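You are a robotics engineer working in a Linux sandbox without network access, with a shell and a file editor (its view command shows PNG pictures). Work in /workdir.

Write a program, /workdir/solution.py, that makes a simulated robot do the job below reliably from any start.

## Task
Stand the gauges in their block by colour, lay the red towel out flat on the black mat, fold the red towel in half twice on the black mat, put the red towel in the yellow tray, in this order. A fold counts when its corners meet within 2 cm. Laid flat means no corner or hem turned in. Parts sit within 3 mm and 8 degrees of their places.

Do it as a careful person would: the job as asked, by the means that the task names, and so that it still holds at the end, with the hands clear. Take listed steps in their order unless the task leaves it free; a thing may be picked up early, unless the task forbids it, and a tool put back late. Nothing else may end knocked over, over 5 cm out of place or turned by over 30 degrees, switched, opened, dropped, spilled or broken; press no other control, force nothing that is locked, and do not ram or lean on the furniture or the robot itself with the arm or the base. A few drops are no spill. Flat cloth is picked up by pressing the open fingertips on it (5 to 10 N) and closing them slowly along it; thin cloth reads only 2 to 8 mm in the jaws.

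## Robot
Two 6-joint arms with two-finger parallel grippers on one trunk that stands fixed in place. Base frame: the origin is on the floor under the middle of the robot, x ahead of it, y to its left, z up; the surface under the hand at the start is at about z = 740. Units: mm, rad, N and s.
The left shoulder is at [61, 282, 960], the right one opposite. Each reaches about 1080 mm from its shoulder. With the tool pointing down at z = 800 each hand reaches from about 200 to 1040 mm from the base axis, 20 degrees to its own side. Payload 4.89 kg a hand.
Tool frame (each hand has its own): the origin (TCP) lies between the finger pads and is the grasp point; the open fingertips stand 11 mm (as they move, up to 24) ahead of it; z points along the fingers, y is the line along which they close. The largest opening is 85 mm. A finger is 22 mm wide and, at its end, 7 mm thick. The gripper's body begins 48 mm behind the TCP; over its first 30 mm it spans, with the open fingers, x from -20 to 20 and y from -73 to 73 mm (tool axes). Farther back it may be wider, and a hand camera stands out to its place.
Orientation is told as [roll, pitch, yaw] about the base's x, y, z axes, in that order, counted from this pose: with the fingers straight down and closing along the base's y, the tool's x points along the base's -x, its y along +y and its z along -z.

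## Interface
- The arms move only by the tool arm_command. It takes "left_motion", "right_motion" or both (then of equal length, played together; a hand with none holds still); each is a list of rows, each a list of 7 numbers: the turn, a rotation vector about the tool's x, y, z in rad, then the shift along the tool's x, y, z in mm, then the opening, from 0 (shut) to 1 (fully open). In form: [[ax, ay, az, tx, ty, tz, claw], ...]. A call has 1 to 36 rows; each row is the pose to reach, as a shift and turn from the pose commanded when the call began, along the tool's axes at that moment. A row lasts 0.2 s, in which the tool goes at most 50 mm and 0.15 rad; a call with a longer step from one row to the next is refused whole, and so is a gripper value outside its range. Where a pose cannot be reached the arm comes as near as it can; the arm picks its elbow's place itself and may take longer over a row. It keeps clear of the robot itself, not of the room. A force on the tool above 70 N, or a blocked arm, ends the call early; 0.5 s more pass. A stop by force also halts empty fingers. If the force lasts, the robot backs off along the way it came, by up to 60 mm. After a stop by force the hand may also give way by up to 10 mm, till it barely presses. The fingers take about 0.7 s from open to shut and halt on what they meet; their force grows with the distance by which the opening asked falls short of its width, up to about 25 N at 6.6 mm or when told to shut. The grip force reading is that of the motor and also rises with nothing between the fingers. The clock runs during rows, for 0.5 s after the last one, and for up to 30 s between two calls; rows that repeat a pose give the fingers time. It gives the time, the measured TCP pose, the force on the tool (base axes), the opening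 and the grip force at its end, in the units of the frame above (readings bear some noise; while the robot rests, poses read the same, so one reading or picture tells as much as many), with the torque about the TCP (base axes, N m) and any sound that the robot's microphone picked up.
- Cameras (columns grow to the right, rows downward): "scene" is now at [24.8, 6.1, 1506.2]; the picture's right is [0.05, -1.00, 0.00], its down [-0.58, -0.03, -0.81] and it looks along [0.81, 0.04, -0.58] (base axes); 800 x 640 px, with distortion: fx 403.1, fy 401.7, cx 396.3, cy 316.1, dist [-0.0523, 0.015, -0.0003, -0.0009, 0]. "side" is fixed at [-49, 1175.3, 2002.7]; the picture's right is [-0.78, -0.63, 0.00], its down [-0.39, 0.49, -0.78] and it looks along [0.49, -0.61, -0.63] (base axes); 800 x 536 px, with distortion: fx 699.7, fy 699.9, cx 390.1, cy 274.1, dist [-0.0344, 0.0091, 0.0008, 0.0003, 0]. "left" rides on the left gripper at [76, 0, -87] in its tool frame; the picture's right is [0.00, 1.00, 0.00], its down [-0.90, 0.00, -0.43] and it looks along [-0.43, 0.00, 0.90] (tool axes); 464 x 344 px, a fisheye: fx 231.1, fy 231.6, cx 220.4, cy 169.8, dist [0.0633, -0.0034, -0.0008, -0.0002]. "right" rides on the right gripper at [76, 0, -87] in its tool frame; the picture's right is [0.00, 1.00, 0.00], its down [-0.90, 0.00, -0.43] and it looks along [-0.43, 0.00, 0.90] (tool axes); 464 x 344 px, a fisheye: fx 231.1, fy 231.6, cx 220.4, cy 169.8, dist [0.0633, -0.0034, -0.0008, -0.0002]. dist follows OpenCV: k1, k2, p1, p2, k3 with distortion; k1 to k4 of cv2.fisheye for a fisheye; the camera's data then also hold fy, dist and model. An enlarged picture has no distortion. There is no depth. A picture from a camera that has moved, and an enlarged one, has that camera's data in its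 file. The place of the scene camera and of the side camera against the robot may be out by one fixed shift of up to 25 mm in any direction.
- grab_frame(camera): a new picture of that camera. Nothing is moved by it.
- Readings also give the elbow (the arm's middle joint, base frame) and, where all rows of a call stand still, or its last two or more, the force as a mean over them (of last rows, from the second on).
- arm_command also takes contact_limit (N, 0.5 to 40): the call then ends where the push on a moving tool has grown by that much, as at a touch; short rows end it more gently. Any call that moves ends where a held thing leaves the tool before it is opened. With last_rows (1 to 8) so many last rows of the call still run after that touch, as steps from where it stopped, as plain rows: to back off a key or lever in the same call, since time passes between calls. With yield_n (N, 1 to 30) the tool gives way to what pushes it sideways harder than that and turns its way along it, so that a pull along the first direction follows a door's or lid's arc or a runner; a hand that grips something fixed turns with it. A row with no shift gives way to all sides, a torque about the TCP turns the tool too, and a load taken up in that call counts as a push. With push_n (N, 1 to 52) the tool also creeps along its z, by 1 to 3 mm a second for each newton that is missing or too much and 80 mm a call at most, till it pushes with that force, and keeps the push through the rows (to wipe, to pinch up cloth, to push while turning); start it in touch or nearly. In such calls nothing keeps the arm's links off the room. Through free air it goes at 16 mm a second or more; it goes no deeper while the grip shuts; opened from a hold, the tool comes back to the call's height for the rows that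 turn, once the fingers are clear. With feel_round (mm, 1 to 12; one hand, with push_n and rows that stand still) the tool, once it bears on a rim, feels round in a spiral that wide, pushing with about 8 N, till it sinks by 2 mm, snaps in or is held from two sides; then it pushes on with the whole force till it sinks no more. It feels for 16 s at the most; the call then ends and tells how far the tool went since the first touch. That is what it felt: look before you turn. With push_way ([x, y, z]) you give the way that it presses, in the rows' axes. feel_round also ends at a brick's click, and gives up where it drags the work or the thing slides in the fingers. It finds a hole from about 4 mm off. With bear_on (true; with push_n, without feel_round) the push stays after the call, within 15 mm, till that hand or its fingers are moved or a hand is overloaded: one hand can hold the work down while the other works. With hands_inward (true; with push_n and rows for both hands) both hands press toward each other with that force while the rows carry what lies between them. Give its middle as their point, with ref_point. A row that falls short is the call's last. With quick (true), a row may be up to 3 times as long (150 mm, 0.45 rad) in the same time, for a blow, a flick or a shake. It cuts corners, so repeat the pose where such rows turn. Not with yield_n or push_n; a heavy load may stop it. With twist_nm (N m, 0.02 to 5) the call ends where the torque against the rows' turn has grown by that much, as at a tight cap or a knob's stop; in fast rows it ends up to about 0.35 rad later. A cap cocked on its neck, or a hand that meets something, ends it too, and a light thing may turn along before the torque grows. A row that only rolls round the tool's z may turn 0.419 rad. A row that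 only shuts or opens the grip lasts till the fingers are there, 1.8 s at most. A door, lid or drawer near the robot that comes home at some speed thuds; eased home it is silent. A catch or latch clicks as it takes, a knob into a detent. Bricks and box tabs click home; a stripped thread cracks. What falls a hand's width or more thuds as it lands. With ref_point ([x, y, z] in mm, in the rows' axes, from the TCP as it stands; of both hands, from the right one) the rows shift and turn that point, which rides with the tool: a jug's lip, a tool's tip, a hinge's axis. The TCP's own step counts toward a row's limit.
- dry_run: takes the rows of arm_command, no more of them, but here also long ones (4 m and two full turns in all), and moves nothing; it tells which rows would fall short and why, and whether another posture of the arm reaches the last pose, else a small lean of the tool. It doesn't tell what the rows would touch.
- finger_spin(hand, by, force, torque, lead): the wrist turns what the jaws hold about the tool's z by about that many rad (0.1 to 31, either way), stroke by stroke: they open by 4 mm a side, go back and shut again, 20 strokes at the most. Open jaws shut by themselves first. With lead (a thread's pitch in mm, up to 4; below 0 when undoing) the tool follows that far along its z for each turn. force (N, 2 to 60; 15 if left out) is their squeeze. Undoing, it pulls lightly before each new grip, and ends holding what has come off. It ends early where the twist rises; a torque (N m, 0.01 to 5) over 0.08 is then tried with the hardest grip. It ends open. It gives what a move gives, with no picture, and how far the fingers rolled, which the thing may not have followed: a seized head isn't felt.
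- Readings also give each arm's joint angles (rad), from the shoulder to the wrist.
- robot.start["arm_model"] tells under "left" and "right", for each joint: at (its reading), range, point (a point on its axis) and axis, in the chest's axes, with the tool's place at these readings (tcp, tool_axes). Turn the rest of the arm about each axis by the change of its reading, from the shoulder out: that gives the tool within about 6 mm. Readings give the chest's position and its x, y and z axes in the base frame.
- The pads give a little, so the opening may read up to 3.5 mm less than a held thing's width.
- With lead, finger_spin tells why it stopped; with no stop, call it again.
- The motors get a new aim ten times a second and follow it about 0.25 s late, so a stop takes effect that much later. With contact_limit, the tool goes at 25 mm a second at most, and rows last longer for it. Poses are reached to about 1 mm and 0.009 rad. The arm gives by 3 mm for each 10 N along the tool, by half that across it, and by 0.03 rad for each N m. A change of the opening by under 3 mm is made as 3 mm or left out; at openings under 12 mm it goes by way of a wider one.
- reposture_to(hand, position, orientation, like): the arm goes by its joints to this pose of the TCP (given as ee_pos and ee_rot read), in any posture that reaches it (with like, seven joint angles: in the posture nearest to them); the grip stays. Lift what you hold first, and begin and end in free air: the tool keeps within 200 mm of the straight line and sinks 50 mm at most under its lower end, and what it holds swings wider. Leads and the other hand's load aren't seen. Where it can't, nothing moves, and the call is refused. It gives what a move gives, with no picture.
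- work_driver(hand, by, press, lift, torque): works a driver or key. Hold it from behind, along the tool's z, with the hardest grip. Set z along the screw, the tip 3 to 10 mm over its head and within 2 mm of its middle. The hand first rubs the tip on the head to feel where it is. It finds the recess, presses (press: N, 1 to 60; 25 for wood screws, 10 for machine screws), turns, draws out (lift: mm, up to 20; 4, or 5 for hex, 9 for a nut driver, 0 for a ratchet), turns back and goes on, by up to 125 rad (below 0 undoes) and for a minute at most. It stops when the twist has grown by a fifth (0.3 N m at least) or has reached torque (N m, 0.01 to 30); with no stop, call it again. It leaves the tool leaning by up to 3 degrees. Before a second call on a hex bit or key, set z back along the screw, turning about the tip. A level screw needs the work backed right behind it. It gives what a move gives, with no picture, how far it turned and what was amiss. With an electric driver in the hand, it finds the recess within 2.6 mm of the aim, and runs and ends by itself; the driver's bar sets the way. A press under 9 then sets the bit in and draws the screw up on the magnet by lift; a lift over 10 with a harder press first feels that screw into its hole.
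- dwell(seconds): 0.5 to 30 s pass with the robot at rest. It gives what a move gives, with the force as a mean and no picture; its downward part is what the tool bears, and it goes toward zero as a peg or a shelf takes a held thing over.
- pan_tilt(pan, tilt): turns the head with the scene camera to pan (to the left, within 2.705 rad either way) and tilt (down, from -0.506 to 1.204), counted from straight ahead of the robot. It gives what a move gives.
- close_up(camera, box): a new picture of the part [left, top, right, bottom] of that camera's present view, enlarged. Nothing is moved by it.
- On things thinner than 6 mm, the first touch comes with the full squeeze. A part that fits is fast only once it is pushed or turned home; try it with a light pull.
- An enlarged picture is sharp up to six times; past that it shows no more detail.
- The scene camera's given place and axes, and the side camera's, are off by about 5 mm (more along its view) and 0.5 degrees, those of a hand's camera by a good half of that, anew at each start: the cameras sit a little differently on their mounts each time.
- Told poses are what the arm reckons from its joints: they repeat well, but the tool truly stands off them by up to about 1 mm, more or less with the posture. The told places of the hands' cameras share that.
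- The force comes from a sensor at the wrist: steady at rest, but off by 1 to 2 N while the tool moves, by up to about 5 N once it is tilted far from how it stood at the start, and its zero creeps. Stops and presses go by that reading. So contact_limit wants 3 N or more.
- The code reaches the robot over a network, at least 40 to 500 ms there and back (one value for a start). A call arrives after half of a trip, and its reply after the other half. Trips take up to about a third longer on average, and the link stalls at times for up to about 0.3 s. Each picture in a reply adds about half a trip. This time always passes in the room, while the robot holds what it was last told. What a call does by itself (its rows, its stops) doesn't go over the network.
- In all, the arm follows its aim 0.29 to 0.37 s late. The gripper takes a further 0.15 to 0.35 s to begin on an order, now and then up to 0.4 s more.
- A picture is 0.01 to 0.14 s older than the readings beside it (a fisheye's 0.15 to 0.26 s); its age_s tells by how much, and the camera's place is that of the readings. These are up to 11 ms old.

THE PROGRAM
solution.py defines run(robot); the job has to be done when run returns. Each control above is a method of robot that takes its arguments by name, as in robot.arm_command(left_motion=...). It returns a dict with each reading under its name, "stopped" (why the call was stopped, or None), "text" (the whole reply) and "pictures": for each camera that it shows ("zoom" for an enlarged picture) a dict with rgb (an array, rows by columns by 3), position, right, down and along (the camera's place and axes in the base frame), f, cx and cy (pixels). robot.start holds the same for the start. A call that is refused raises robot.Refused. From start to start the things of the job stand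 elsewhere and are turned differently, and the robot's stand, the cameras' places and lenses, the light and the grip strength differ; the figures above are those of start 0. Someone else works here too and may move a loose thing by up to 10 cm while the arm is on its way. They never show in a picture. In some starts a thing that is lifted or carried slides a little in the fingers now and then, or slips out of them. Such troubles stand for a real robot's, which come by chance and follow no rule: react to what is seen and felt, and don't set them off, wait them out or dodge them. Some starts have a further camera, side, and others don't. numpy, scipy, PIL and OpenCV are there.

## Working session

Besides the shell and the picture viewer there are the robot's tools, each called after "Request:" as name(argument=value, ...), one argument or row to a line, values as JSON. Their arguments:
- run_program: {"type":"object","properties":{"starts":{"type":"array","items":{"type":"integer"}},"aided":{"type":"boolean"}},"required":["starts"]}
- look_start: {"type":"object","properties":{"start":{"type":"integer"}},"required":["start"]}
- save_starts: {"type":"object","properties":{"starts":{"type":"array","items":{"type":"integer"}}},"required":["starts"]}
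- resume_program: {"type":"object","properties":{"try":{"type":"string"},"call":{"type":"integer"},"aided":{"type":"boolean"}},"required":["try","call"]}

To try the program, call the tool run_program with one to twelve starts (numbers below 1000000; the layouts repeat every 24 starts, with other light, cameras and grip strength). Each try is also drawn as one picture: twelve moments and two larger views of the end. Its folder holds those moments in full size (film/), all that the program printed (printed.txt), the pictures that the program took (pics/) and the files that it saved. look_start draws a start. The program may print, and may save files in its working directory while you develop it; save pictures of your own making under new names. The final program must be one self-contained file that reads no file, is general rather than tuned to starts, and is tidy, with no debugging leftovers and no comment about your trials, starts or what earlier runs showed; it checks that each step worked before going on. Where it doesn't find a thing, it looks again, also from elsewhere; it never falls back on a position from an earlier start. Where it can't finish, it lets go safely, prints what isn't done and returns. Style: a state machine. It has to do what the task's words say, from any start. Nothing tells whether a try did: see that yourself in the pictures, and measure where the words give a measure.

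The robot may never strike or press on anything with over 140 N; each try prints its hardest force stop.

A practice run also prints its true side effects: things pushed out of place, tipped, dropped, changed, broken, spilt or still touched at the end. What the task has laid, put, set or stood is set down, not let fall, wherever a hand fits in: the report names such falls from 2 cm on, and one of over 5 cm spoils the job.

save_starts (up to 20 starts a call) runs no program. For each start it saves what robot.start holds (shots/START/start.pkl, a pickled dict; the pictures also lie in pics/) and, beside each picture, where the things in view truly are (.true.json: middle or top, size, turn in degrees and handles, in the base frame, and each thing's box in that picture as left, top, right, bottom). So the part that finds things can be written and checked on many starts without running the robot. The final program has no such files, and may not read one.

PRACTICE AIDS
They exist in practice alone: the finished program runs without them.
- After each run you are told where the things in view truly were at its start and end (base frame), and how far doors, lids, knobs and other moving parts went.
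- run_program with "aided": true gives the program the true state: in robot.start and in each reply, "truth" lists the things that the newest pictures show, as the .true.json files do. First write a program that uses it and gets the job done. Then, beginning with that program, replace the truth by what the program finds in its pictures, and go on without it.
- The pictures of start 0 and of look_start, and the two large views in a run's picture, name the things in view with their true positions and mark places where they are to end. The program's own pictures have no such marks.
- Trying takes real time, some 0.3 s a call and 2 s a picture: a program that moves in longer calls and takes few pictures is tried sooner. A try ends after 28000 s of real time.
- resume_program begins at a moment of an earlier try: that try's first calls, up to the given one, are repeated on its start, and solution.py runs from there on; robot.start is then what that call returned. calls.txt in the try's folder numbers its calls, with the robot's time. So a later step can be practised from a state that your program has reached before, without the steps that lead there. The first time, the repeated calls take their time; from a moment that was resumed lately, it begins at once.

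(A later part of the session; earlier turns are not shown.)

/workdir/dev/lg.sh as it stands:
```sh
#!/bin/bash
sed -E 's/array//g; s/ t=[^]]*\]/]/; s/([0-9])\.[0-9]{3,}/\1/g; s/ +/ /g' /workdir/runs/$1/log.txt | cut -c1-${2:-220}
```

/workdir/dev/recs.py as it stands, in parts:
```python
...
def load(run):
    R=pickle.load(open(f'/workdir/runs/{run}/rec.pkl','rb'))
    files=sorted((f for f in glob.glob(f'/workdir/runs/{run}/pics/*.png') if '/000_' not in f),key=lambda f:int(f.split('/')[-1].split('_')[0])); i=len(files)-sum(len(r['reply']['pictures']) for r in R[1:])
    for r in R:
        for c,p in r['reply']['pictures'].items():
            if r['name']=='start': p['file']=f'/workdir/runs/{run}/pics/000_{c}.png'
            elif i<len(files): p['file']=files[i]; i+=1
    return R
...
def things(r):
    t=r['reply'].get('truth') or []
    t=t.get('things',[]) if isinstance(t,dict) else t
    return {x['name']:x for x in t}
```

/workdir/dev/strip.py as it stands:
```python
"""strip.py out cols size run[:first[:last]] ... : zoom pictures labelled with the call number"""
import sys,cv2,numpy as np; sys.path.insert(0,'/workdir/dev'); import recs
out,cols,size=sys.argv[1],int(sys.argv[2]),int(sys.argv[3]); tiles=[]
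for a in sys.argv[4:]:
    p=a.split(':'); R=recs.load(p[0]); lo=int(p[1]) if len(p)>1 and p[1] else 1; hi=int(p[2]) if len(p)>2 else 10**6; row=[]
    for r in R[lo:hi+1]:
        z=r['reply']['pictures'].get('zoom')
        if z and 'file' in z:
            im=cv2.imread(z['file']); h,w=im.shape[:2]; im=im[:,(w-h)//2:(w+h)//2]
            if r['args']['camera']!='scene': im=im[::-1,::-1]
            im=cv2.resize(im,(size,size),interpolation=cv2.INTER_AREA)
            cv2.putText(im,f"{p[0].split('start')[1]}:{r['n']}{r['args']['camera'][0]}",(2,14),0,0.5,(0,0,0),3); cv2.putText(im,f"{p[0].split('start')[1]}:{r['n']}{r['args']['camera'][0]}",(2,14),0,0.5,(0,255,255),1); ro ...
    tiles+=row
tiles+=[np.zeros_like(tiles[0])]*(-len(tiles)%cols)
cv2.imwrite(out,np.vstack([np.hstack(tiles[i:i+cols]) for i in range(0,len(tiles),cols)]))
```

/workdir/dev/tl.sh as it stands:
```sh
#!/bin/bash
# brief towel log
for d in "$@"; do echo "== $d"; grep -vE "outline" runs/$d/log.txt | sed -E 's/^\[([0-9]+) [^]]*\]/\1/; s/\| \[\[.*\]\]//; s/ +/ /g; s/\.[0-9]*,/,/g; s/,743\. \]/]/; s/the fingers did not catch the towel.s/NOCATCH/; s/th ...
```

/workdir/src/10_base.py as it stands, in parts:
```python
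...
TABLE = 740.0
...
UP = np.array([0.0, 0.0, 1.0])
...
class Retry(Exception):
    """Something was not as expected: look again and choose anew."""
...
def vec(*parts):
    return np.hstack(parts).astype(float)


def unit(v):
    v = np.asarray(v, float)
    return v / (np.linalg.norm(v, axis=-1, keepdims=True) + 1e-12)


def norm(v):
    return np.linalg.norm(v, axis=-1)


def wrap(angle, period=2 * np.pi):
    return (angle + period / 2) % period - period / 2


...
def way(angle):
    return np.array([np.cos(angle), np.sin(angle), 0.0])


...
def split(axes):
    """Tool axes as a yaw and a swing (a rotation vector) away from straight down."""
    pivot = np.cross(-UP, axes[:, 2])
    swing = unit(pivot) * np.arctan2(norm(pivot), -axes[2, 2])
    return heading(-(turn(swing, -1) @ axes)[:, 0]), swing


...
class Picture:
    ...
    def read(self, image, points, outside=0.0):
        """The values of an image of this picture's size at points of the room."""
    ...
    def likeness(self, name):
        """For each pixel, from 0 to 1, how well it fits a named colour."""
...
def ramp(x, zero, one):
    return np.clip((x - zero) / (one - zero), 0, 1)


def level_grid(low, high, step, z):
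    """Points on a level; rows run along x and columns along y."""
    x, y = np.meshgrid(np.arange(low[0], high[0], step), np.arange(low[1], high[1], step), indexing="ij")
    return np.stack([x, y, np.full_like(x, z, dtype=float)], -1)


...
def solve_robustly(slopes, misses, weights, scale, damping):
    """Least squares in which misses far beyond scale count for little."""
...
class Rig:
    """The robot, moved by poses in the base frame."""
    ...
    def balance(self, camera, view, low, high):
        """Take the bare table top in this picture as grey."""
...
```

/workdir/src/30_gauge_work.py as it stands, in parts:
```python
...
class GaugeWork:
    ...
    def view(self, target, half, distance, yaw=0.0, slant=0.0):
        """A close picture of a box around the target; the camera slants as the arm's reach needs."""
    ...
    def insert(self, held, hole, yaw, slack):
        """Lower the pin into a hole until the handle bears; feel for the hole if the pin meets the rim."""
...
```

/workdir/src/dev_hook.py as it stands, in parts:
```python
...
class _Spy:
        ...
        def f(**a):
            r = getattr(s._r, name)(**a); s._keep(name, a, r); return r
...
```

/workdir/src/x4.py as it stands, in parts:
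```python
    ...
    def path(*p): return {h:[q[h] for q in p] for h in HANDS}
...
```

```bash
cd /workdir && for s in 0 1 2 3 5 8 13 14; do dev/tl.sh 009_start$s; done | cut -c1-900; python3 dev/strip.py dev/v.png 7 250 009_start0:1:40 009_start8:1:40 009_start14:1:46 009_start1:1:50 009_start2:1:50
```

```text
== 009_start0
5 best hem 6.01;9 pinch right [ 672,-239, 743. ] open 36 lean 0.00 w 2.80 0.27;17 pinch left [701, 35] open 40 lean 0.00 w 2.50 0.53;28 pinch left [754,-79] open 36 lean 0.00 w 1.60 0.54;31 stretched 276.20 [ 0,-1,-0.3] [0,1,0. ] 1.60 3.10 0.12;37 best hem 4.92;38 RETRY a part of the towel is out of reach;41 best hem 4.69;42 RETRY a part of the towel is out of reach;45 best hem 4.92;45 RETRY a part of the towel is out of reach;47 best hem 0.98;47 VARIANT (20, 36) 1;51 pinch left [710,113] open 36 lean 0.00 w 2.80 0.78;55 pinch right [ 813,-166, 743. ] open 36 lean 0.00 w 0.00 0.78;55 RETRY NOCATCH corner;60 best hem 4.61;60 RETRY a part of the towel is out of reach;62 best hem 4.61;62 RETRY a part of the towel is out of reach;64 best hem 4.64;64 RETRY a part of the towel is out of reach;
== 009_start1
5 best hem 7.89;9 pinch right [ 806,-421, 743. ] open 36 lean 0.00 w 2.70 0.23;15 best hem 4.40;19 pinch right [832,-65] open 36 lean 0.00 w 1.70 0.42;27 pinch left [708,-60] open 40 lean 0.00 w 0.00 0.45;27 RETRY NOCATCH hem;32 best hem 5.19;36 pinch right [785, 22] open 36 lean 0.00 w 2.40 0.46;44 pinch left [793,-63] open 40 lean 0.00 w 3.10 0.49;55 pinch left [ 695,-133, 743. ] open 36 lean 0.00 w 1.40 0.65;58 RETRY SLIP;63 best hem 9.00;67 pinch right [ 710,-121, 743. ] open 36 lean 0.00 w 0.00 0.19;67 RETRY NOCATCH corner;69 best hem 9.00;73 pinch right [ 707,-121, 743. ] open 36 lean 0.00 w 1.70 0.19;79 best hem 5.69;83 pinch right [ 857,-166.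 , 743. ] open 36 lean 0.00 w 2.40 0.36;91 pinch left [861,-85. ] open 40 lean 0.16 w 2.70 0.5;102 pinch left [971, 31] open 36 lean 0.36 w 2.40 0.67;105 stretched 277.05 [ 0,-1,-0.5] [0,2,0.3] 2.40 2.40 0.18;111 best hem 3.39;117 pinch right
== 009_start2
5 best hem 10.07;9 pinch right [ 778,-243, 743. ] open 36 lean 0.00 w 2.70 0.22;17 pinch left [838,-16] open 40 lean 0.00 w 2.70 0.39;28 pinch left [915,119] open 36 lean 0.00 w 2.40 0.43;31 stretched 332.90 [ 0,-0,-0.3] [-0, 1,-0.4] 2.40 2.70 0.33;37 best hem 3.76;38 RETRY a part of the towel is out of reach;41 best hem 5.35;46 pinch right [815,-42] open 36 lean 0.00 w 2.40 0.44;54 pinch left [657, 14] open 40 lean 0.00 w 2.70 0.39;65 pinch left [766,-26.6 ] open 36 lean 0.00 w 2.40 0.45;68 stretched 284.22 [ 0, 0,-0.5] [-0, 0,-0.7] 2.40 2.00 0.13;74 best hem 4.89;75 RETRY a part of the towel is out of reach;78 best hem 5.72;83 pinch right [797, 2.5 ] open 36 lean 0.00 w 2.00 0.58;91 pinch left [ 819,-101, 743. ] open 40 lean 0.04 w 3.70 0.31;102 pinch left [721, 0] open 36 lean 0.00 w 2.40 0.59;105 stretched 297.89 [ 0,-2,-1.1] [-0, 3,-0.5] 2.40 2.00 0.29;111 best hem 4.96;116 pinch ri
== 009_start3
5 best hem 8.05;9 pinch right [ 701,-167.9 , 743. ] open 36 lean 0.00 w 2.40 0.22;17 pinch left [809,123] open 40 lean 0.00 w 2.40 0.51;28 pinch left [761, 98] open 36 lean 0.00 w 2.40 0.58;31 stretched 282.61 [-0,-2,-0.1] [-0, 1,-0.1] 2.40 2.40 0.15;37 best hem 4.79;42 pinch right [704, 75] open 36 lean 0.00 w 1.60 0.89;49 best hem 4.80;54 pinch right [719,128] open 36 lean 0.00 w 2.00 0.33;61 best hem 4.88;66 pinch right [658, 70] open 36 lean 0.00 w 3.20 0.45;72 best hem 4.44;76 pinch right [609, 41] open 36 lean 0.00 w 3.20 0.57;84 pinch left [694, 92] open 40 lean 0.00 w 2.00 0.47;95 pinch left [936,250] open 36 lean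 0.00 w 0.00 0.61;95 RETRY NOCATCH corner;100 best hem 3.44;100 RETRY a part of the towel is out of reach;102 best hem 3.42;102 RETRY a part of the towel is out of reach;104 best hem 3.40;104 RETRY a part of the towel is out of reach;
== 009_start5
5 best hem 7.65;9 pinch right [ 694.7 ,-289, 743. ] open 36 lean 0.00 w 3.20 0.23;15 best hem 2.19;15 VARIANT (8, 24) 2;19 pinch left [899,-48] open 24 lean 0.24 w 0.00 0.48;19 RETRY NOCATCH corner;22 best hem 1.92;22 VARIANT (12, 32) 0;26 pinch left [898,-50] open 32 lean 0.24 w 2.10 0.48;30 pinch right [ 769,-344, 743. ] open 32 lean 0.00 w 2.10 0.48;32 hanging 298.19 [ 0. ,-1,-1.3] [ 1,-0, 0. ] 0.13;34 laid 0.56;36 released 0.57;39 best hem 2.51;39 VARIANT (20, 36) 1;44 pinch left [788,134] open 36 lean 0.00 w 2.10 0.58;48 pinch right [ 876.6 ,-110, 743. ] open 36 lean 0.00 w 2.30 0.57;50 hanging 233.14 [ 0,-1,-0.4] [ 1. ,-1, 0.2] 0.18;52 laid 0.91;53 released 0.92;
== 009_start8
5 best hem 7.96;9 pinch right [ 698,-247, 743. ] open 36 lean 0.00 w 2.80 0.21;17 pinch left [807, 13.4 ] open 40 lean 0.00 w 9.50 0.5;28 pinch left [699,-83] open 36 lean 0.00 w 2.00 0.68;31 stretched 281.79 [ 0,-2,-0.3] [0. ,2. ,0.5] 2.00 2.80 0.15;37 best hem 5.45;38 RETRY a part of the towel is out of reach;41 best hem 3.94;46 pinch right [ 804,-143, 743. ] open 36 lean 0.00 w 0.00 0.88;46 RETRY NOCATCH corner;48 best hem 1.72;48 VARIANT (12, 32) 2;52 pinch left [965,178] open 32 lean 0.12 w 2.00 0.86;56 pinch right [ 980,-131, 743. ] open 32 lean 0.24 w 2.50 0.87;58 hanging 287.70 [-1,-0,-0.5] [-0, 0, 1.1] 0.15;60 laid 0.8;61 released 0.81;64 best hem 4.70;69 pinch right [ 677,-114, 743. ] open 36 lean 0.00 w 2.80 0.82;75 best hem 3.60;79 pinch right [819,-38] open 36 lean 0.00 w 2.00 0.5;85 best hem 4.87;89 pinch right [ 749,-277, 743. ] open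 36 lean 0.00 w 3.50 0.4;95 best hem 3.8
== 009_start13
5 best hem 11.49;9 pinch right [ 751,-279, 743. ] open 36 lean 0.00 w 2.30 0.24;15 best hem 3.74;19 pinch right [694,-54.4 ] open 36 lean 0.00 w 2.30 0.41;27 pinch left [619,-67] open 40 lean 0.00 w 2.30 0.44;38 pinch left [811,-17] open 36 lean 0.00 w 2.80 0.47;41 stretched 296.43 [ 1,-2,-0.1] [0,1,0.2] 2.80 2.80 0.16;47 best hem 5.74;48 RETRY a part of the towel is out of reach;51 best hem 5.86;52 RETRY a part of the towel is out of reach;55 best hem 5.23;59 pinch right [1017,-163, 743. ] open 36 lean 0.32 w 2.30 0.65;65 best hem 3.83;69 pinch right [751, 38.1 ] open 36 lean 0.00 w 0.00 0.36;69 RETRY NOCATCH corner;71 best hem 4.25;75 pinch right [748, 38] open 36 lean 0.00 w 1.60 0.36;81 best hem 6.17;85 pinch right [683, 57] open 36 lean 0.00 w 1.60 0.38;
== 009_start14
5 best hem 12.26;9 pinch right [ 689,-370, 743. ] open 36 lean 0.00 w 2.50 0.24;17 pinch left [ 808,-108, 743. ] open 40 lean 0.04 w 2.50 0.49;28 pinch left [ 695,-205, 743. ] open 36 lean 0.00 w 2.00 0.79;31 stretched 282.86 [ 0,-0, 0.1] [-0, 1,-0.2] 2.50 2.50 0.16;37 best hem 3.44;42 pinch right [ 722,-257, 743. ] open 36 lean 0.00 w 0.00 0.94;42 RETRY NOCATCH corner;45 best hem 1.88;45 VARIANT (8, 24) 1;50 pinch left [686, 47] open 24 lean 0.00 w 1.70 0.95;54 pinch right [ 719,-263, 743. ] open 24 lean 0.00 w 0.00 0.96;54 RETRY NOCATCH corner;59 best hem 2.75;63 pinch right [ 718,-250, 743. ] open 36 lean 0.00 w 0.00 0.95;63 RETRY NOCATCH corner;65 best hem 3.37;65 RETRY a part of the towel is out of reach;67 best hem 3.18;67 RETRY a part of the towel is out of reach;69 best hem 3.27;69 RETRY a part of the towel is out of reach;71 best hem 2.79;71 RETRY a part of the towel is out of r
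```

View /workdir/dev/v.png

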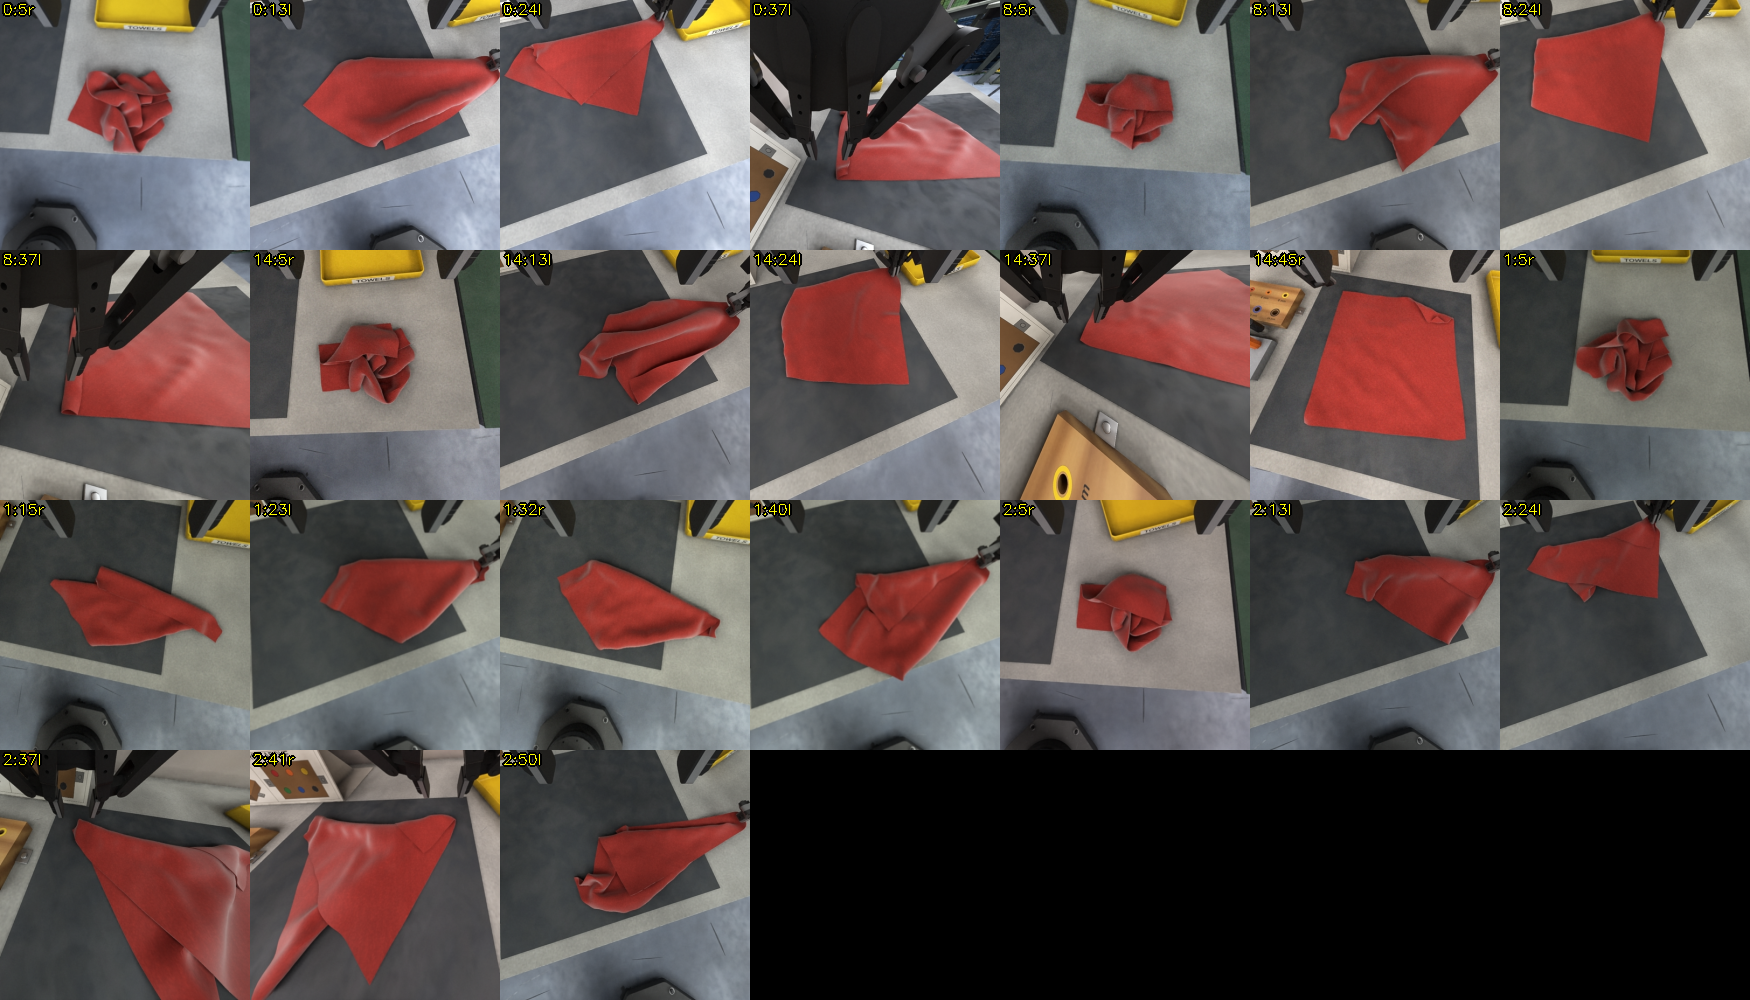

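```bash
cd /workdir && dev/lg.sh 024_start14 230 | head -8; dev/lg.sh 027_start14 230; dev/lg.sh 023_start14 200; python3 dev/strip.py dev/v.png 5 340 027_start14 029_start14
```

```text
[6] closed [(2.5, ([1. , 0.2, 5.6]), ([801, 56, 743])), (2.5, ([-4.8, 0.1, 8.2]), ([ 813, -219, 743]))] None
[7] pinched [2.5, 2.5] | [[942,83,749],[657,79,743],[670,-248,744],[955,-238,743]] 0.91
[8] laid | [[680,93,743],[672,94,743],[674,-232,748],[675,-230,746]] 0.47
[9] opened | [[679,93,743],[672,94,743],[674,-232,747],[675,-230,746]] 0.51
[12] fold1 | [[679,93,743],[672,94,743],[674,-232,747],[675,-230,746]] 0.51
[14] outline 0.52 [([834.0, 100.0], 0.8, [170, 290]), ([839.0, -239.0], 1.2, [270, 170]), ([669.0, -238.0], 0.9, [170, 310]), ([666.0, 97.0], 1.1, [320, 170])] | [[679,93,743],[672,94,743],[674,-232,747],[675,-230,746]] 0.51
[14] hem -12.00 crease 156.94
[16] above [np.float64(1)]
[6] outline 0.52 [([834.0, 100.0], 0.8, [170, 280]), ([839.0, -239.0], 1.2, [270, 170]), ([669.0, -238.0], 1.0, [170, 310]), ([666.0, 97.0], 1.1, [320, 170])] | [[679,93,743],[672,94,743],[674,-232,747],[675,-230,746]] 0.51
[6] hem -12.00 crease 156.94
[9] pushed [-6.2, 0.3, 9.6] [19.27, 0.25,-4.16] | [[679,91,743],[671,90,743],[672,-228,745],[675,-230,744]] 0.49
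[11] rocked [-2.2,-0.9, 7.8] [ 2.34,-0.65,-0.85] | [[679,90,743],[671,90,743],[672,-228,745],[675,-230,744]] 0.48
[14] closed [(3.6, ([0.2, 1.3, 7.7]), ([690 , -68, 742])), (6.4, ([-2. , -0.4, 8.4]), ([823, -69, 743]))] None
[15] moved [(np.float64(4.0), 3.1), (np.float64(5.0), 2.0)] None | [[680,79,743],[682,74,745],[673,-205,749],[670,-209,749]] 0.44
[18] moved [(np.float64(1.0), 3.1), (np.float64(1.0), 2.0)] None | [[685,-64,774],[690,-56,785],[684,-77,782],[676,-79,779]] 0.1
[19] moved [(np.float64(0.0), 3.1), (np.float64(0.0), 2.0)] None | [[682,-42,743],[683,-45,745],[676,-59,743],[675,-50,744]] 0.25
[20] opened | [[682,-42,743],[683,-44,745],[676,-59,743],[675,-49,744]] 0.25
[22] fold2 | [[682,-42,743],[683,-44,745],[676,-59,743],[675,-49,744]] 0.26
[24] outline 0.27 [([847.0, -41.0], 0.6, [170, 140]), ([679.0, -214.0], 1.4, [150, 100]), ([671.0, -50.0], 2.8, [140, 20]), ([830.0, -202.0], 3.4, [70, 140])] | [[682,-42,743],[683,-44,745],[676,-59,743],[675,-49,744]] 0.26
[6] closed [(6.4, ([0.6, 0.2, 8.3]), ([796, 56, 743])), (2.5, ([-3. , -0.7, 7.1]), ([ 809, -219, 743]))] None
[7] pinched [2.5, 2.5] | [[936,88,749],[655,74,743],[683,-252,744],[969,-231,743]] 0.9
[8] laid | [[691,100,743],[680,85,743],[691,-237,746],[660,-220,753]] 0.49
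[9] opened | [[691,100,743],[680,85,743],[691,-237,745],[660,-220,753]] 0.51
[12] fold1 | [[691,100,743],[680,85,743],[691,-237,745],[660,-220,753]] 0.51
[14] outline 0.53 [([839.0, 98.0], 1.1, [120, 220]), ([837.0, -239.0], 1.0, [200, 150]), ([657.0, -227.0], 4.6, [30, 190]), ([691.0, 107.0], 2.8, [50, 130]), ([692.0, -243.0], 11.0, [150, 20]), ([668.
[14] hem -9.82 crease 156.98
[16] outline 0.14 [([672.0, 19.0], 0.6, [180, 100]), ([655.0, -167.0], 1.0, [70, 180]), ([770.0, -3.0], 1.4, [100, 70]), ([722.0, -168.0], 1.5, [150, 60])] | [[691,100,743],[680,85,743],[691,-237,745]
[18] above [np.float64(0), np.float64(0)]
[19] closed [(11.5, ([-0.9, 1.1, 7.5]), ([677, -68, 742])), (8.7, ([-1.8, -0.3, 6.3]), ([808, -77, 744]))] None
[20] pinched [11.5, 2.5] | [[680,79,743],[674,63,743],[707,-215,744],[668,-197,752]] 0.44
[23] moved [(np.float64(1.0), 11.5), (np.float64(1.0), 2.5)] None | [[683,-63,777],[680,-65,798],[707,-91,782],[671,-76,794]] 0.1
[25] moved [(np.float64(1.0), 11.5), (np.float64(1.0), 2.5)] None | [[677,-45,743],[670,-56,743],[706,-58,743],[672,-59,743]] 0.24
[26] opened | [[677,-44,743],[670,-56,743],[706,-58,743],[672,-59,743]] 0.27
[28] fold2 | [[677,-44,743],[670,-56,743],[706,-58,743],[672,-59,743]] 0.27
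[30] outline 0.28 [([835.0, -47.0], 0.6, [160, 50]), ([654.0, -209.0], 1.8, [70, 150]), ([826.0, -219.0], 2.6, [50, 150]), ([671.0, -40.0], 2.2, [60, 160]), ([843.0, -103.0], 7.0, [30, 70])] | [[677,-
```

View /workdir/dev/v.png

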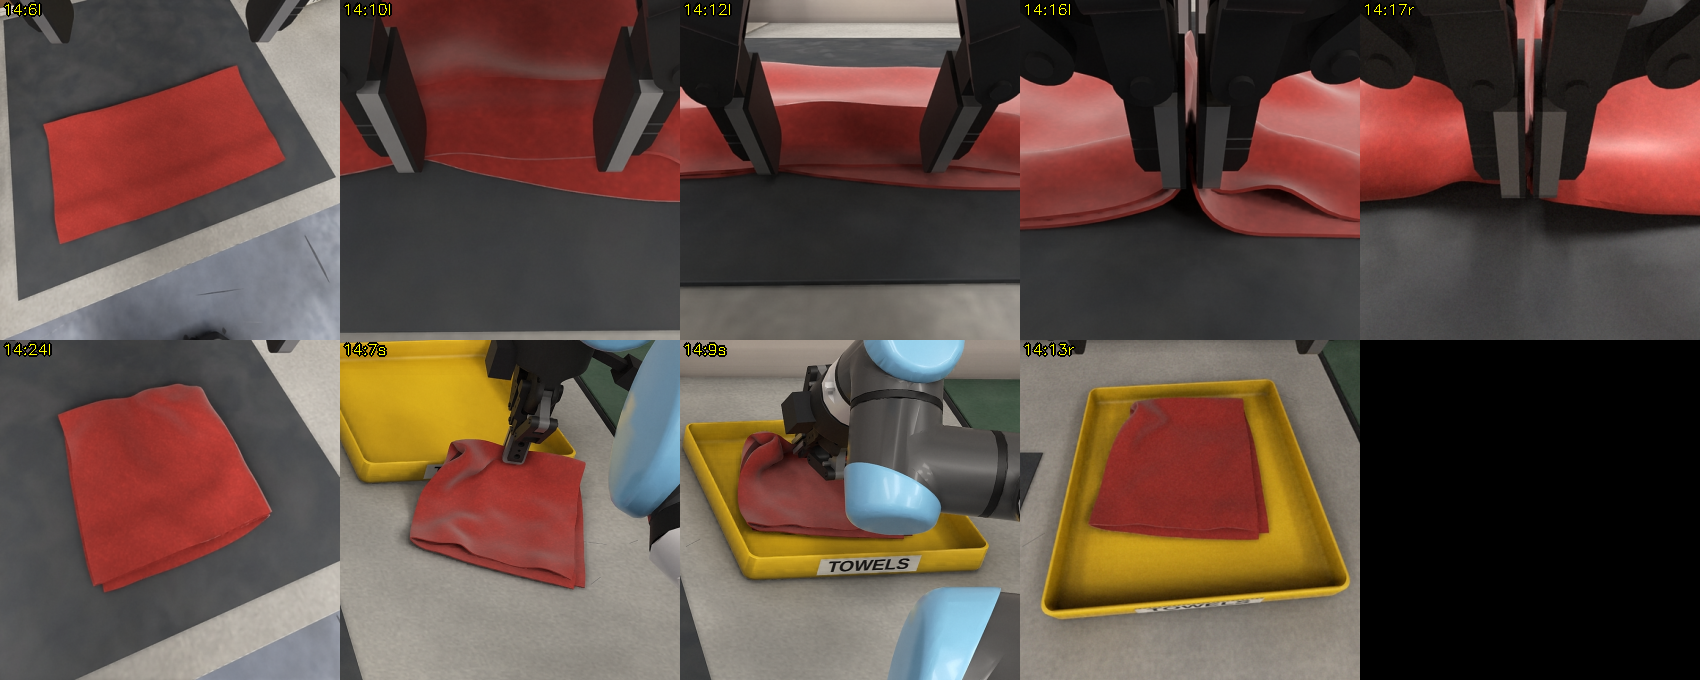

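```bash
cd /workdir && mkdir -p src/old && cp src/40_towel_vision.py src/50_towel_work.py src/old/ && mv src/x[0-9]*.py src/xlib*.py src/old/ && cat > src/40_towel_vision.py <<'E'


# ---------------------------------------------------------------- seeing the towel, the mat and the tray

MAT_TOP = TABLE + 2.0
MAT_HALF = 220.0
TRAY_HALF = 120.0
TRAY_RIM = TABLE + 30.0
TOWEL_SIDE = 328.0
AHEAD = way(0.0)
LEFT = way(np.pi / 2)


class Outline:
    """The largest patch of a colour on a level: a closed line of points 1 mm apart, anticlockwise."""

    def __init__(self, view, colour, low, high, z=MAT_TOP + 1):
        self.grid = level_grid(low, high, 1.0, z)
        patch = (view.read(view.likeness(colour), self.grid) > 0.5).astype(np.uint8)
        patch = cv2.morphologyEx(patch, cv2.MORPH_CLOSE, np.ones((3, 3), np.uint8))
        patch = cv2.morphologyEx(patch, cv2.MORPH_OPEN, np.ones((3, 3), np.uint8))
        lines = cv2.findContours(patch, cv2.RETR_EXTERNAL, cv2.CHAIN_APPROX_NONE)[0]
        line = max(lines, key=cv2.contourArea, default=None)
        if line is None or cv2.contourArea(line) < 3000:
            raise Retry(f"no {colour} patch is in sight")
        self.mask = cv2.drawContours(np.zeros_like(patch), [line], -1, 1, -1)
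        self.area = float(self.mask.sum())
        self.middle = self.grid[self.mask > 0].mean(0)
        self.shade = view.read(np.log(view.rgb.sum(2) + 20.0).astype(np.float32), self.grid)
        points = ndimage.gaussian_filter1d(line[:, 0, ::-1] + np.array(low, float), 1.0, axis=0, mode="wrap")
        if cv2.contourArea(points.astype(np.float32), True) < 0:
            points = points[::-1]
        run = vec(0, np.cumsum(norm(np.diff(points, axis=0))))
        marks = np.arange(0, run[-1], 1.0)
        self.points = np.c_[np.interp(marks, run, points[:, 0]), np.interp(marks, run, points[:, 1]),
                            np.full(len(marks), z)]
        index = np.arange(len(marks))
        self.normals = unit(np.cross(self.at(index + 7) - self.at(index - 7), UP))
        beyond = self.points + self.normals * 3
        hidden = (view.read(view.fingers, beyond, 1.0) > 0.5) | np.any(
            (beyond[:, :2] < low) | (beyond[:, :2] > high), axis=1)
        self.whole = hidden.sum() < 5

    def at(self, index):
        return self.points[np.asarray(index, int) % len(self.points)]

    def nearest(self, point):
        return self.points[norm(self.points - point).argmin()]

    def line(self, first, last):
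        """A straight line through a stretch: a point, its direction from first to last, and the worst miss."""
        points = self.at(np.linspace(first, last, 24))
        centre = points.mean(0)
        along = np.linalg.svd(points - centre)[2][0]
        along = along * np.sign(along @ (points[-1] - points[0]))
        return centre, along, norm(np.cross(points - centre, along)).max()

    def corners(self):
        """The places where the line turns outwards."""
        index = np.arange(len(self.points))
        before, after = self.points - self.at(index - 22), self.at(index + 22) - self.points
        bend = np.arctan2(np.cross(before, after)[:, 2], np.sum(before * after, 1))
        peaks = (bend > min(0.6, 0.9 * bend.max())) & (bend == ndimage.maximum_filter1d(bend, 31, mode="wrap"))
        return [Corner(self, i) for i in index[peaks]]

    def roughness(self, point, radius=75.0):
        """How much folds and ridges mottle the cloth round a point."""
        slope = ndimage.gaussian_gradient_magnitude(self.shade, 1.0)
        inner = (cv2.erode(self.mask, np.ones((9, 9), np.uint8)) > 0) & (norm(self.grid - point) < radius)
        return float(np.sqrt(np.mean(slope[inner] ** 2))) if inner.any() else 1.0


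class Corner:
    """A corner of an outline; its flaw tells how far it is from a clean, square one."""

    def __init__(self, outline, index):
        fits = [outline.line(index + sense * 7, index + sense * 42) for sense in (1, -1)]
        (p, a, _), (q, b, _) = fits
        self.sides = np.array([a, b])
        self.inward = unit(a + b)
        meet = p + a * np.cross(q - p, b)[2] / max(np.cross(a, b)[2], 0.2)
        blunt = norm(meet - outline.at(index))
        self.place = meet if blunt < 6 else outline.at(index)
        self.flaw = abs(np.arcsin(np.clip(a @ b, -1, 1))) / 0.25 + max(f[2] for f in fits) / 3 + blunt / 7


class Quad:
    """Straight lines through the far, left, near and right side of an outline.

    Corner k is where side k meets the next one.
    """

    def __init__(self, outline):
        self.outline = outline
        self.yaw = np.angle(np.sum((outline.normals[:, 0] + 1j * outline.normals[:, 1]) ** 4)) / 4
        offsets = outline.points - outline.middle
        lines = []
        for k in range(4):
            out, along = way(self.yaw + k * np.pi / 2), way(self.yaw + (k + 1) * np.pi / 2)
            depth = offsets @ out
            on = (outline.normals @ out > 0.9) & (depth > depth.max() - 35)
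            slopes, fit = np.c_[np.ones(on.sum()), offsets[on] @ along], np.zeros(2)
            weights = np.ones(on.sum())
            for _ in range(6):
                fit = solve_robustly(slopes, depth[on] - depth.max(), weights, 50.0, [0.1, 3e3])[0]
                weights = 0.02 + ramp(depth[on] - depth.max() - slopes @ fit, -4, -1)
            lines.append(vec((out - along * fit[1])[:2], depth.max() + fit[0]))
        pairs = [np.array([lines[k], lines[(k + 1) % 4]]) for k in range(4)]
        self.corners = np.array([outline.middle + vec(np.linalg.solve(p[:, :2], p[:, 2]), 0) for p in pairs])
        self.centre = self.corners.mean(0)
        self.lengths = norm(self.corners - np.roll(self.corners, 1, axis=0))
        self.gaps = self.corners - [outline.nearest(corner) for corner in self.corners]
        polygon = self.corners[:, :2].astype(np.float32)
        self.bulge = max(abs(cv2.pointPolygonTest(polygon, tuple(p[:2]), True)) for p in outline.points[::4])

    def side(self, k):
        """The middle of a side, on the outline itself, and the side's outward direction."""
        first, last = self.corners[k - 1], self.corners[k]
        along, middle = unit(last - first), (first + last) / 2
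        out = np.cross(along, UP)
        offsets = self.outline.points - middle
        near = (abs(offsets @ along) < 30) & (abs(offsets @ out) < 40)
        return middle + out * (np.median(offsets[near] @ out) if near.any() else 0.0), out

    def missing(self):
        """For each corner, the way from the cloth to where that corner of the open towel belongs."""
        ways = self.gaps.copy()
        rough = [self.outline.roughness(corner) for corner in self.corners]
        for k in range(4):
            end, other = (k, k - 1) if rough[k] > rough[k - 1] else (k - 1, k)
            ways[end] += unit(self.corners[end] - self.corners[other]) * max(0.0, TOWEL_SIDE - self.lengths[k])
        return ways


def find_mat(view, low, high):
    """The middle of the black mat, or None."""
    step = 4.0
    span = int(MAT_HALF / step) + 6
    grid = level_grid(np.array(low) - span * step, np.array(high) + span * step, step, MAT_TOP)
    dark = (view.read(view.likeness("mat"), grid, 0.5) - 0.5).astype(np.float32)
    edge = abs(level_grid([-span * step] * 2, [(span + 0.5) * step] * 2, step, 0)).max(-1) - MAT_HALF
    shape = np.where(edge > 0, -1.0, np.where(edge > -24, 1.0, 0.1)).astype(np.float32)
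    scores = cv2.matchTemplate(dark, shape, cv2.TM_CCORR) / (0.5 * abs(shape).sum())
    i, j = np.unravel_index(scores.argmax(), scores.shape)
    return grid[i + span, j + span] if scores[i, j] > 0.3 else None


def find_tray(view, low, high):
    """The tray's middle, and the direction into it over the rim that faces the robot."""
    outline = Outline(view, "yellow", low, high, (TABLE + TRAY_RIM) / 2)
    centre, size, angle = cv2.minAreaRect(outline.points[:, :2].astype(np.float32))
    log('tray', np.array(centre), np.array(size), float(np.degrees(wrap(np.radians(angle), np.pi / 2))), outline.whole, truth(None, 'towel tray'))
    if not 2 * TRAY_HALF - 25 < min(size) <= max(size) < 2 * TRAY_HALF + 85:
        raise Retry("the tray is not in clear view")
    return vec(centre, MAT_TOP), way(wrap(np.radians(angle), np.pi / 2))
E
cat > dev/t1.py <<'E'
import sys; sys.path.insert(0,'/workdir/dev'); import recs, glob, numpy as np
src=''.join(open(f).read() for f in sorted(glob.glob('/workdir/src/[1-4]*.py'))); exec(src)
def log(*a): print(*a[:5])
def truth(*a): return None
for d in sorted(glob.glob('/workdir/runs/00[56]_*')):
    R=recs.load(d.split('/')[-1]); T={}
    for r in R: T.update(recs.things(r))
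    r=[r for r in R[1:] if 'scene' in r['reply']['pictures']]
    if not r: continue
    v=recs.pic(r[0],Picture,'scene')
    class G: white={'scene':np.full(3,140.)}
    Rig.balance(G,'scene',v,(620,-500),(1050,550))
    m=find_mat(v,(700,-300),(1000,350)); print(d[-11:],None if m is None else (m-T['black mat']['top']).round(),end=' ')
    try:
        o=Outline(v,'towel',(540,-800),(1300,700)); print((o.middle-T['red towel']['centre']).round(),end=' ')
        print(T['towel tray']['top'],T['towel tray']['yaw']+90,end=' '); find_tray(v,(700,-800),(1400,100))
    except Retry as e: print(e)
E
python3 dev/t1.py
```

```text
/005_start0 [10. 22.  0.] [ 26.  35. -17.] [999.0, -385.0, 744.0] 0.0 tray [1020. -365.] [279.99993896 253.99996948] 0.0 True
/005_start1 [ 6. 20.  0.] [ 23.  20. -15.] [1087.0, -376.0, 744.0] 2.0 tray [1100.58959961 -355.77005005] [283.60870361 255.74987793] 2.0149703025817876 True
005_start11 [-14.  -6.   0.] [ -1.   2. -16.] [1011.0, -275.0, 744.0] 3.0 tray [1007.11627197 -283.27911377] [280.02560425 255.85905457] 3.2693383693695104 True
005_start13 [-14. -12.   0.] [ -3.   3. -16.] [1049.0, -409.0, 744.0] 7.0 tray [1036.45422363 -416.8961792 ] [271.65316772 257.9342041 ] 7.528099536895751 True
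005_start16 [ -6. -22.   0.] [  6.   2. -17.] [1047.0, -350.0, 744.0] 29.0 tray [1039.82971191 -364.69787598] [263.38476562 266.85394287] 29.097091674804695 True
005_start17 [-10. -14.   0.] [  9.   0. -14.] [1082.0, -358.0, 744.0] 17.0 tray [1083.04553223 -376.62121582] [277.92233276 267.53265381] 16.88245391845703 True
005_start18 [18.  4.  0.] [ 29.  16. -18.] [1047.0, -329.0, 744.0] 5.0 tray [1067.58459473 -325.88265991] [279.74475098 255.07582092] 4.886249065399167 True
005_start21 [-34.   8.   0.] [-19.  16. -16.] [1015.0, -412.0, 744.0] -11.0 tray [ 981.10906982 -397.79321289] [244.23905945 270.45901489] -11.24577331542967 True
005_start22 [ 2. -2.  0.] [ 15.   9. -18.] [1048.0, -356.0, 744.0] 21.0 tray [1046.09655762 -346.24121094] [266.78845215 261.29095459] 20.908994674682617 True
/005_start3 [-26. -26.   0.] [-10.  -8. -20.] [1079.0, -261.0, 744.0] 31.0 tray [1051.77087402 -273.88793945] [263.49810791 261.81774902] 30.64701843261718 True
/005_start4 [-22. -16.   0.] [ -1.  -4. -19.] [1073.0, -411.0, 744.0] 8.0 tray [1054.94763184 -414.77301025] [270.28433228 254.93617249] 8.285073280334474 True
/005_start6 [-14. -14.   0.] [ -2.  -3. -17.] [1080.0, -365.0, 744.0] 6.0 tray [1064.43640137 -375.41790771] [272.90859985 254.26522827] 5.584022521972657 True
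/006_start0 [10. 22.  0.] [ 26.  34. -17.] [999.0, -385.0, 744.0] 0.0 tray [1020.         -365.46844482] [279.99993896 254.93685913] 0.0 True
/006_start1 [ 6. 20.  0.] [ 24.  21. -15.] [1087.0, -376.0, 744.0] 2.0 tray [1100.85546875 -355.22735596] [282.81613159 255.52186584] 1.9774775505065894 True
006_start16 [ -6. -18.   0.] [  6.   3. -17.] [1047.0, -350.0, 744.0] 29.0 tray [1039.5559082  -364.41192627] [263.28509521 266.465271  ] 29.06401252746582 True
006_start21 [-30.   4.   0.] [-19.  16. -16.] [1015.0, -412.0, 744.0] -11.0 tray [ 981.17749023 -397.63433838] [243.82878113 270.70565796] -11.311714172363283 True
/006_start3 [-26. -26.   0.] [-10.  -8. -20.] [1079.0, -261.0, 744.0] 31.0 tray [1051.58154297 -273.45593262] [263.3248291  262.28283691] 30.67728614807129 True
/006_start4 [-22. -16.   0.] [ -1.  -4. -19.] [1073.0, -411.0, 744.0] 8.0 tray [1054.01879883 -414.86410522] [270.49801636 254.73704529] 8.239259719848636 True
```

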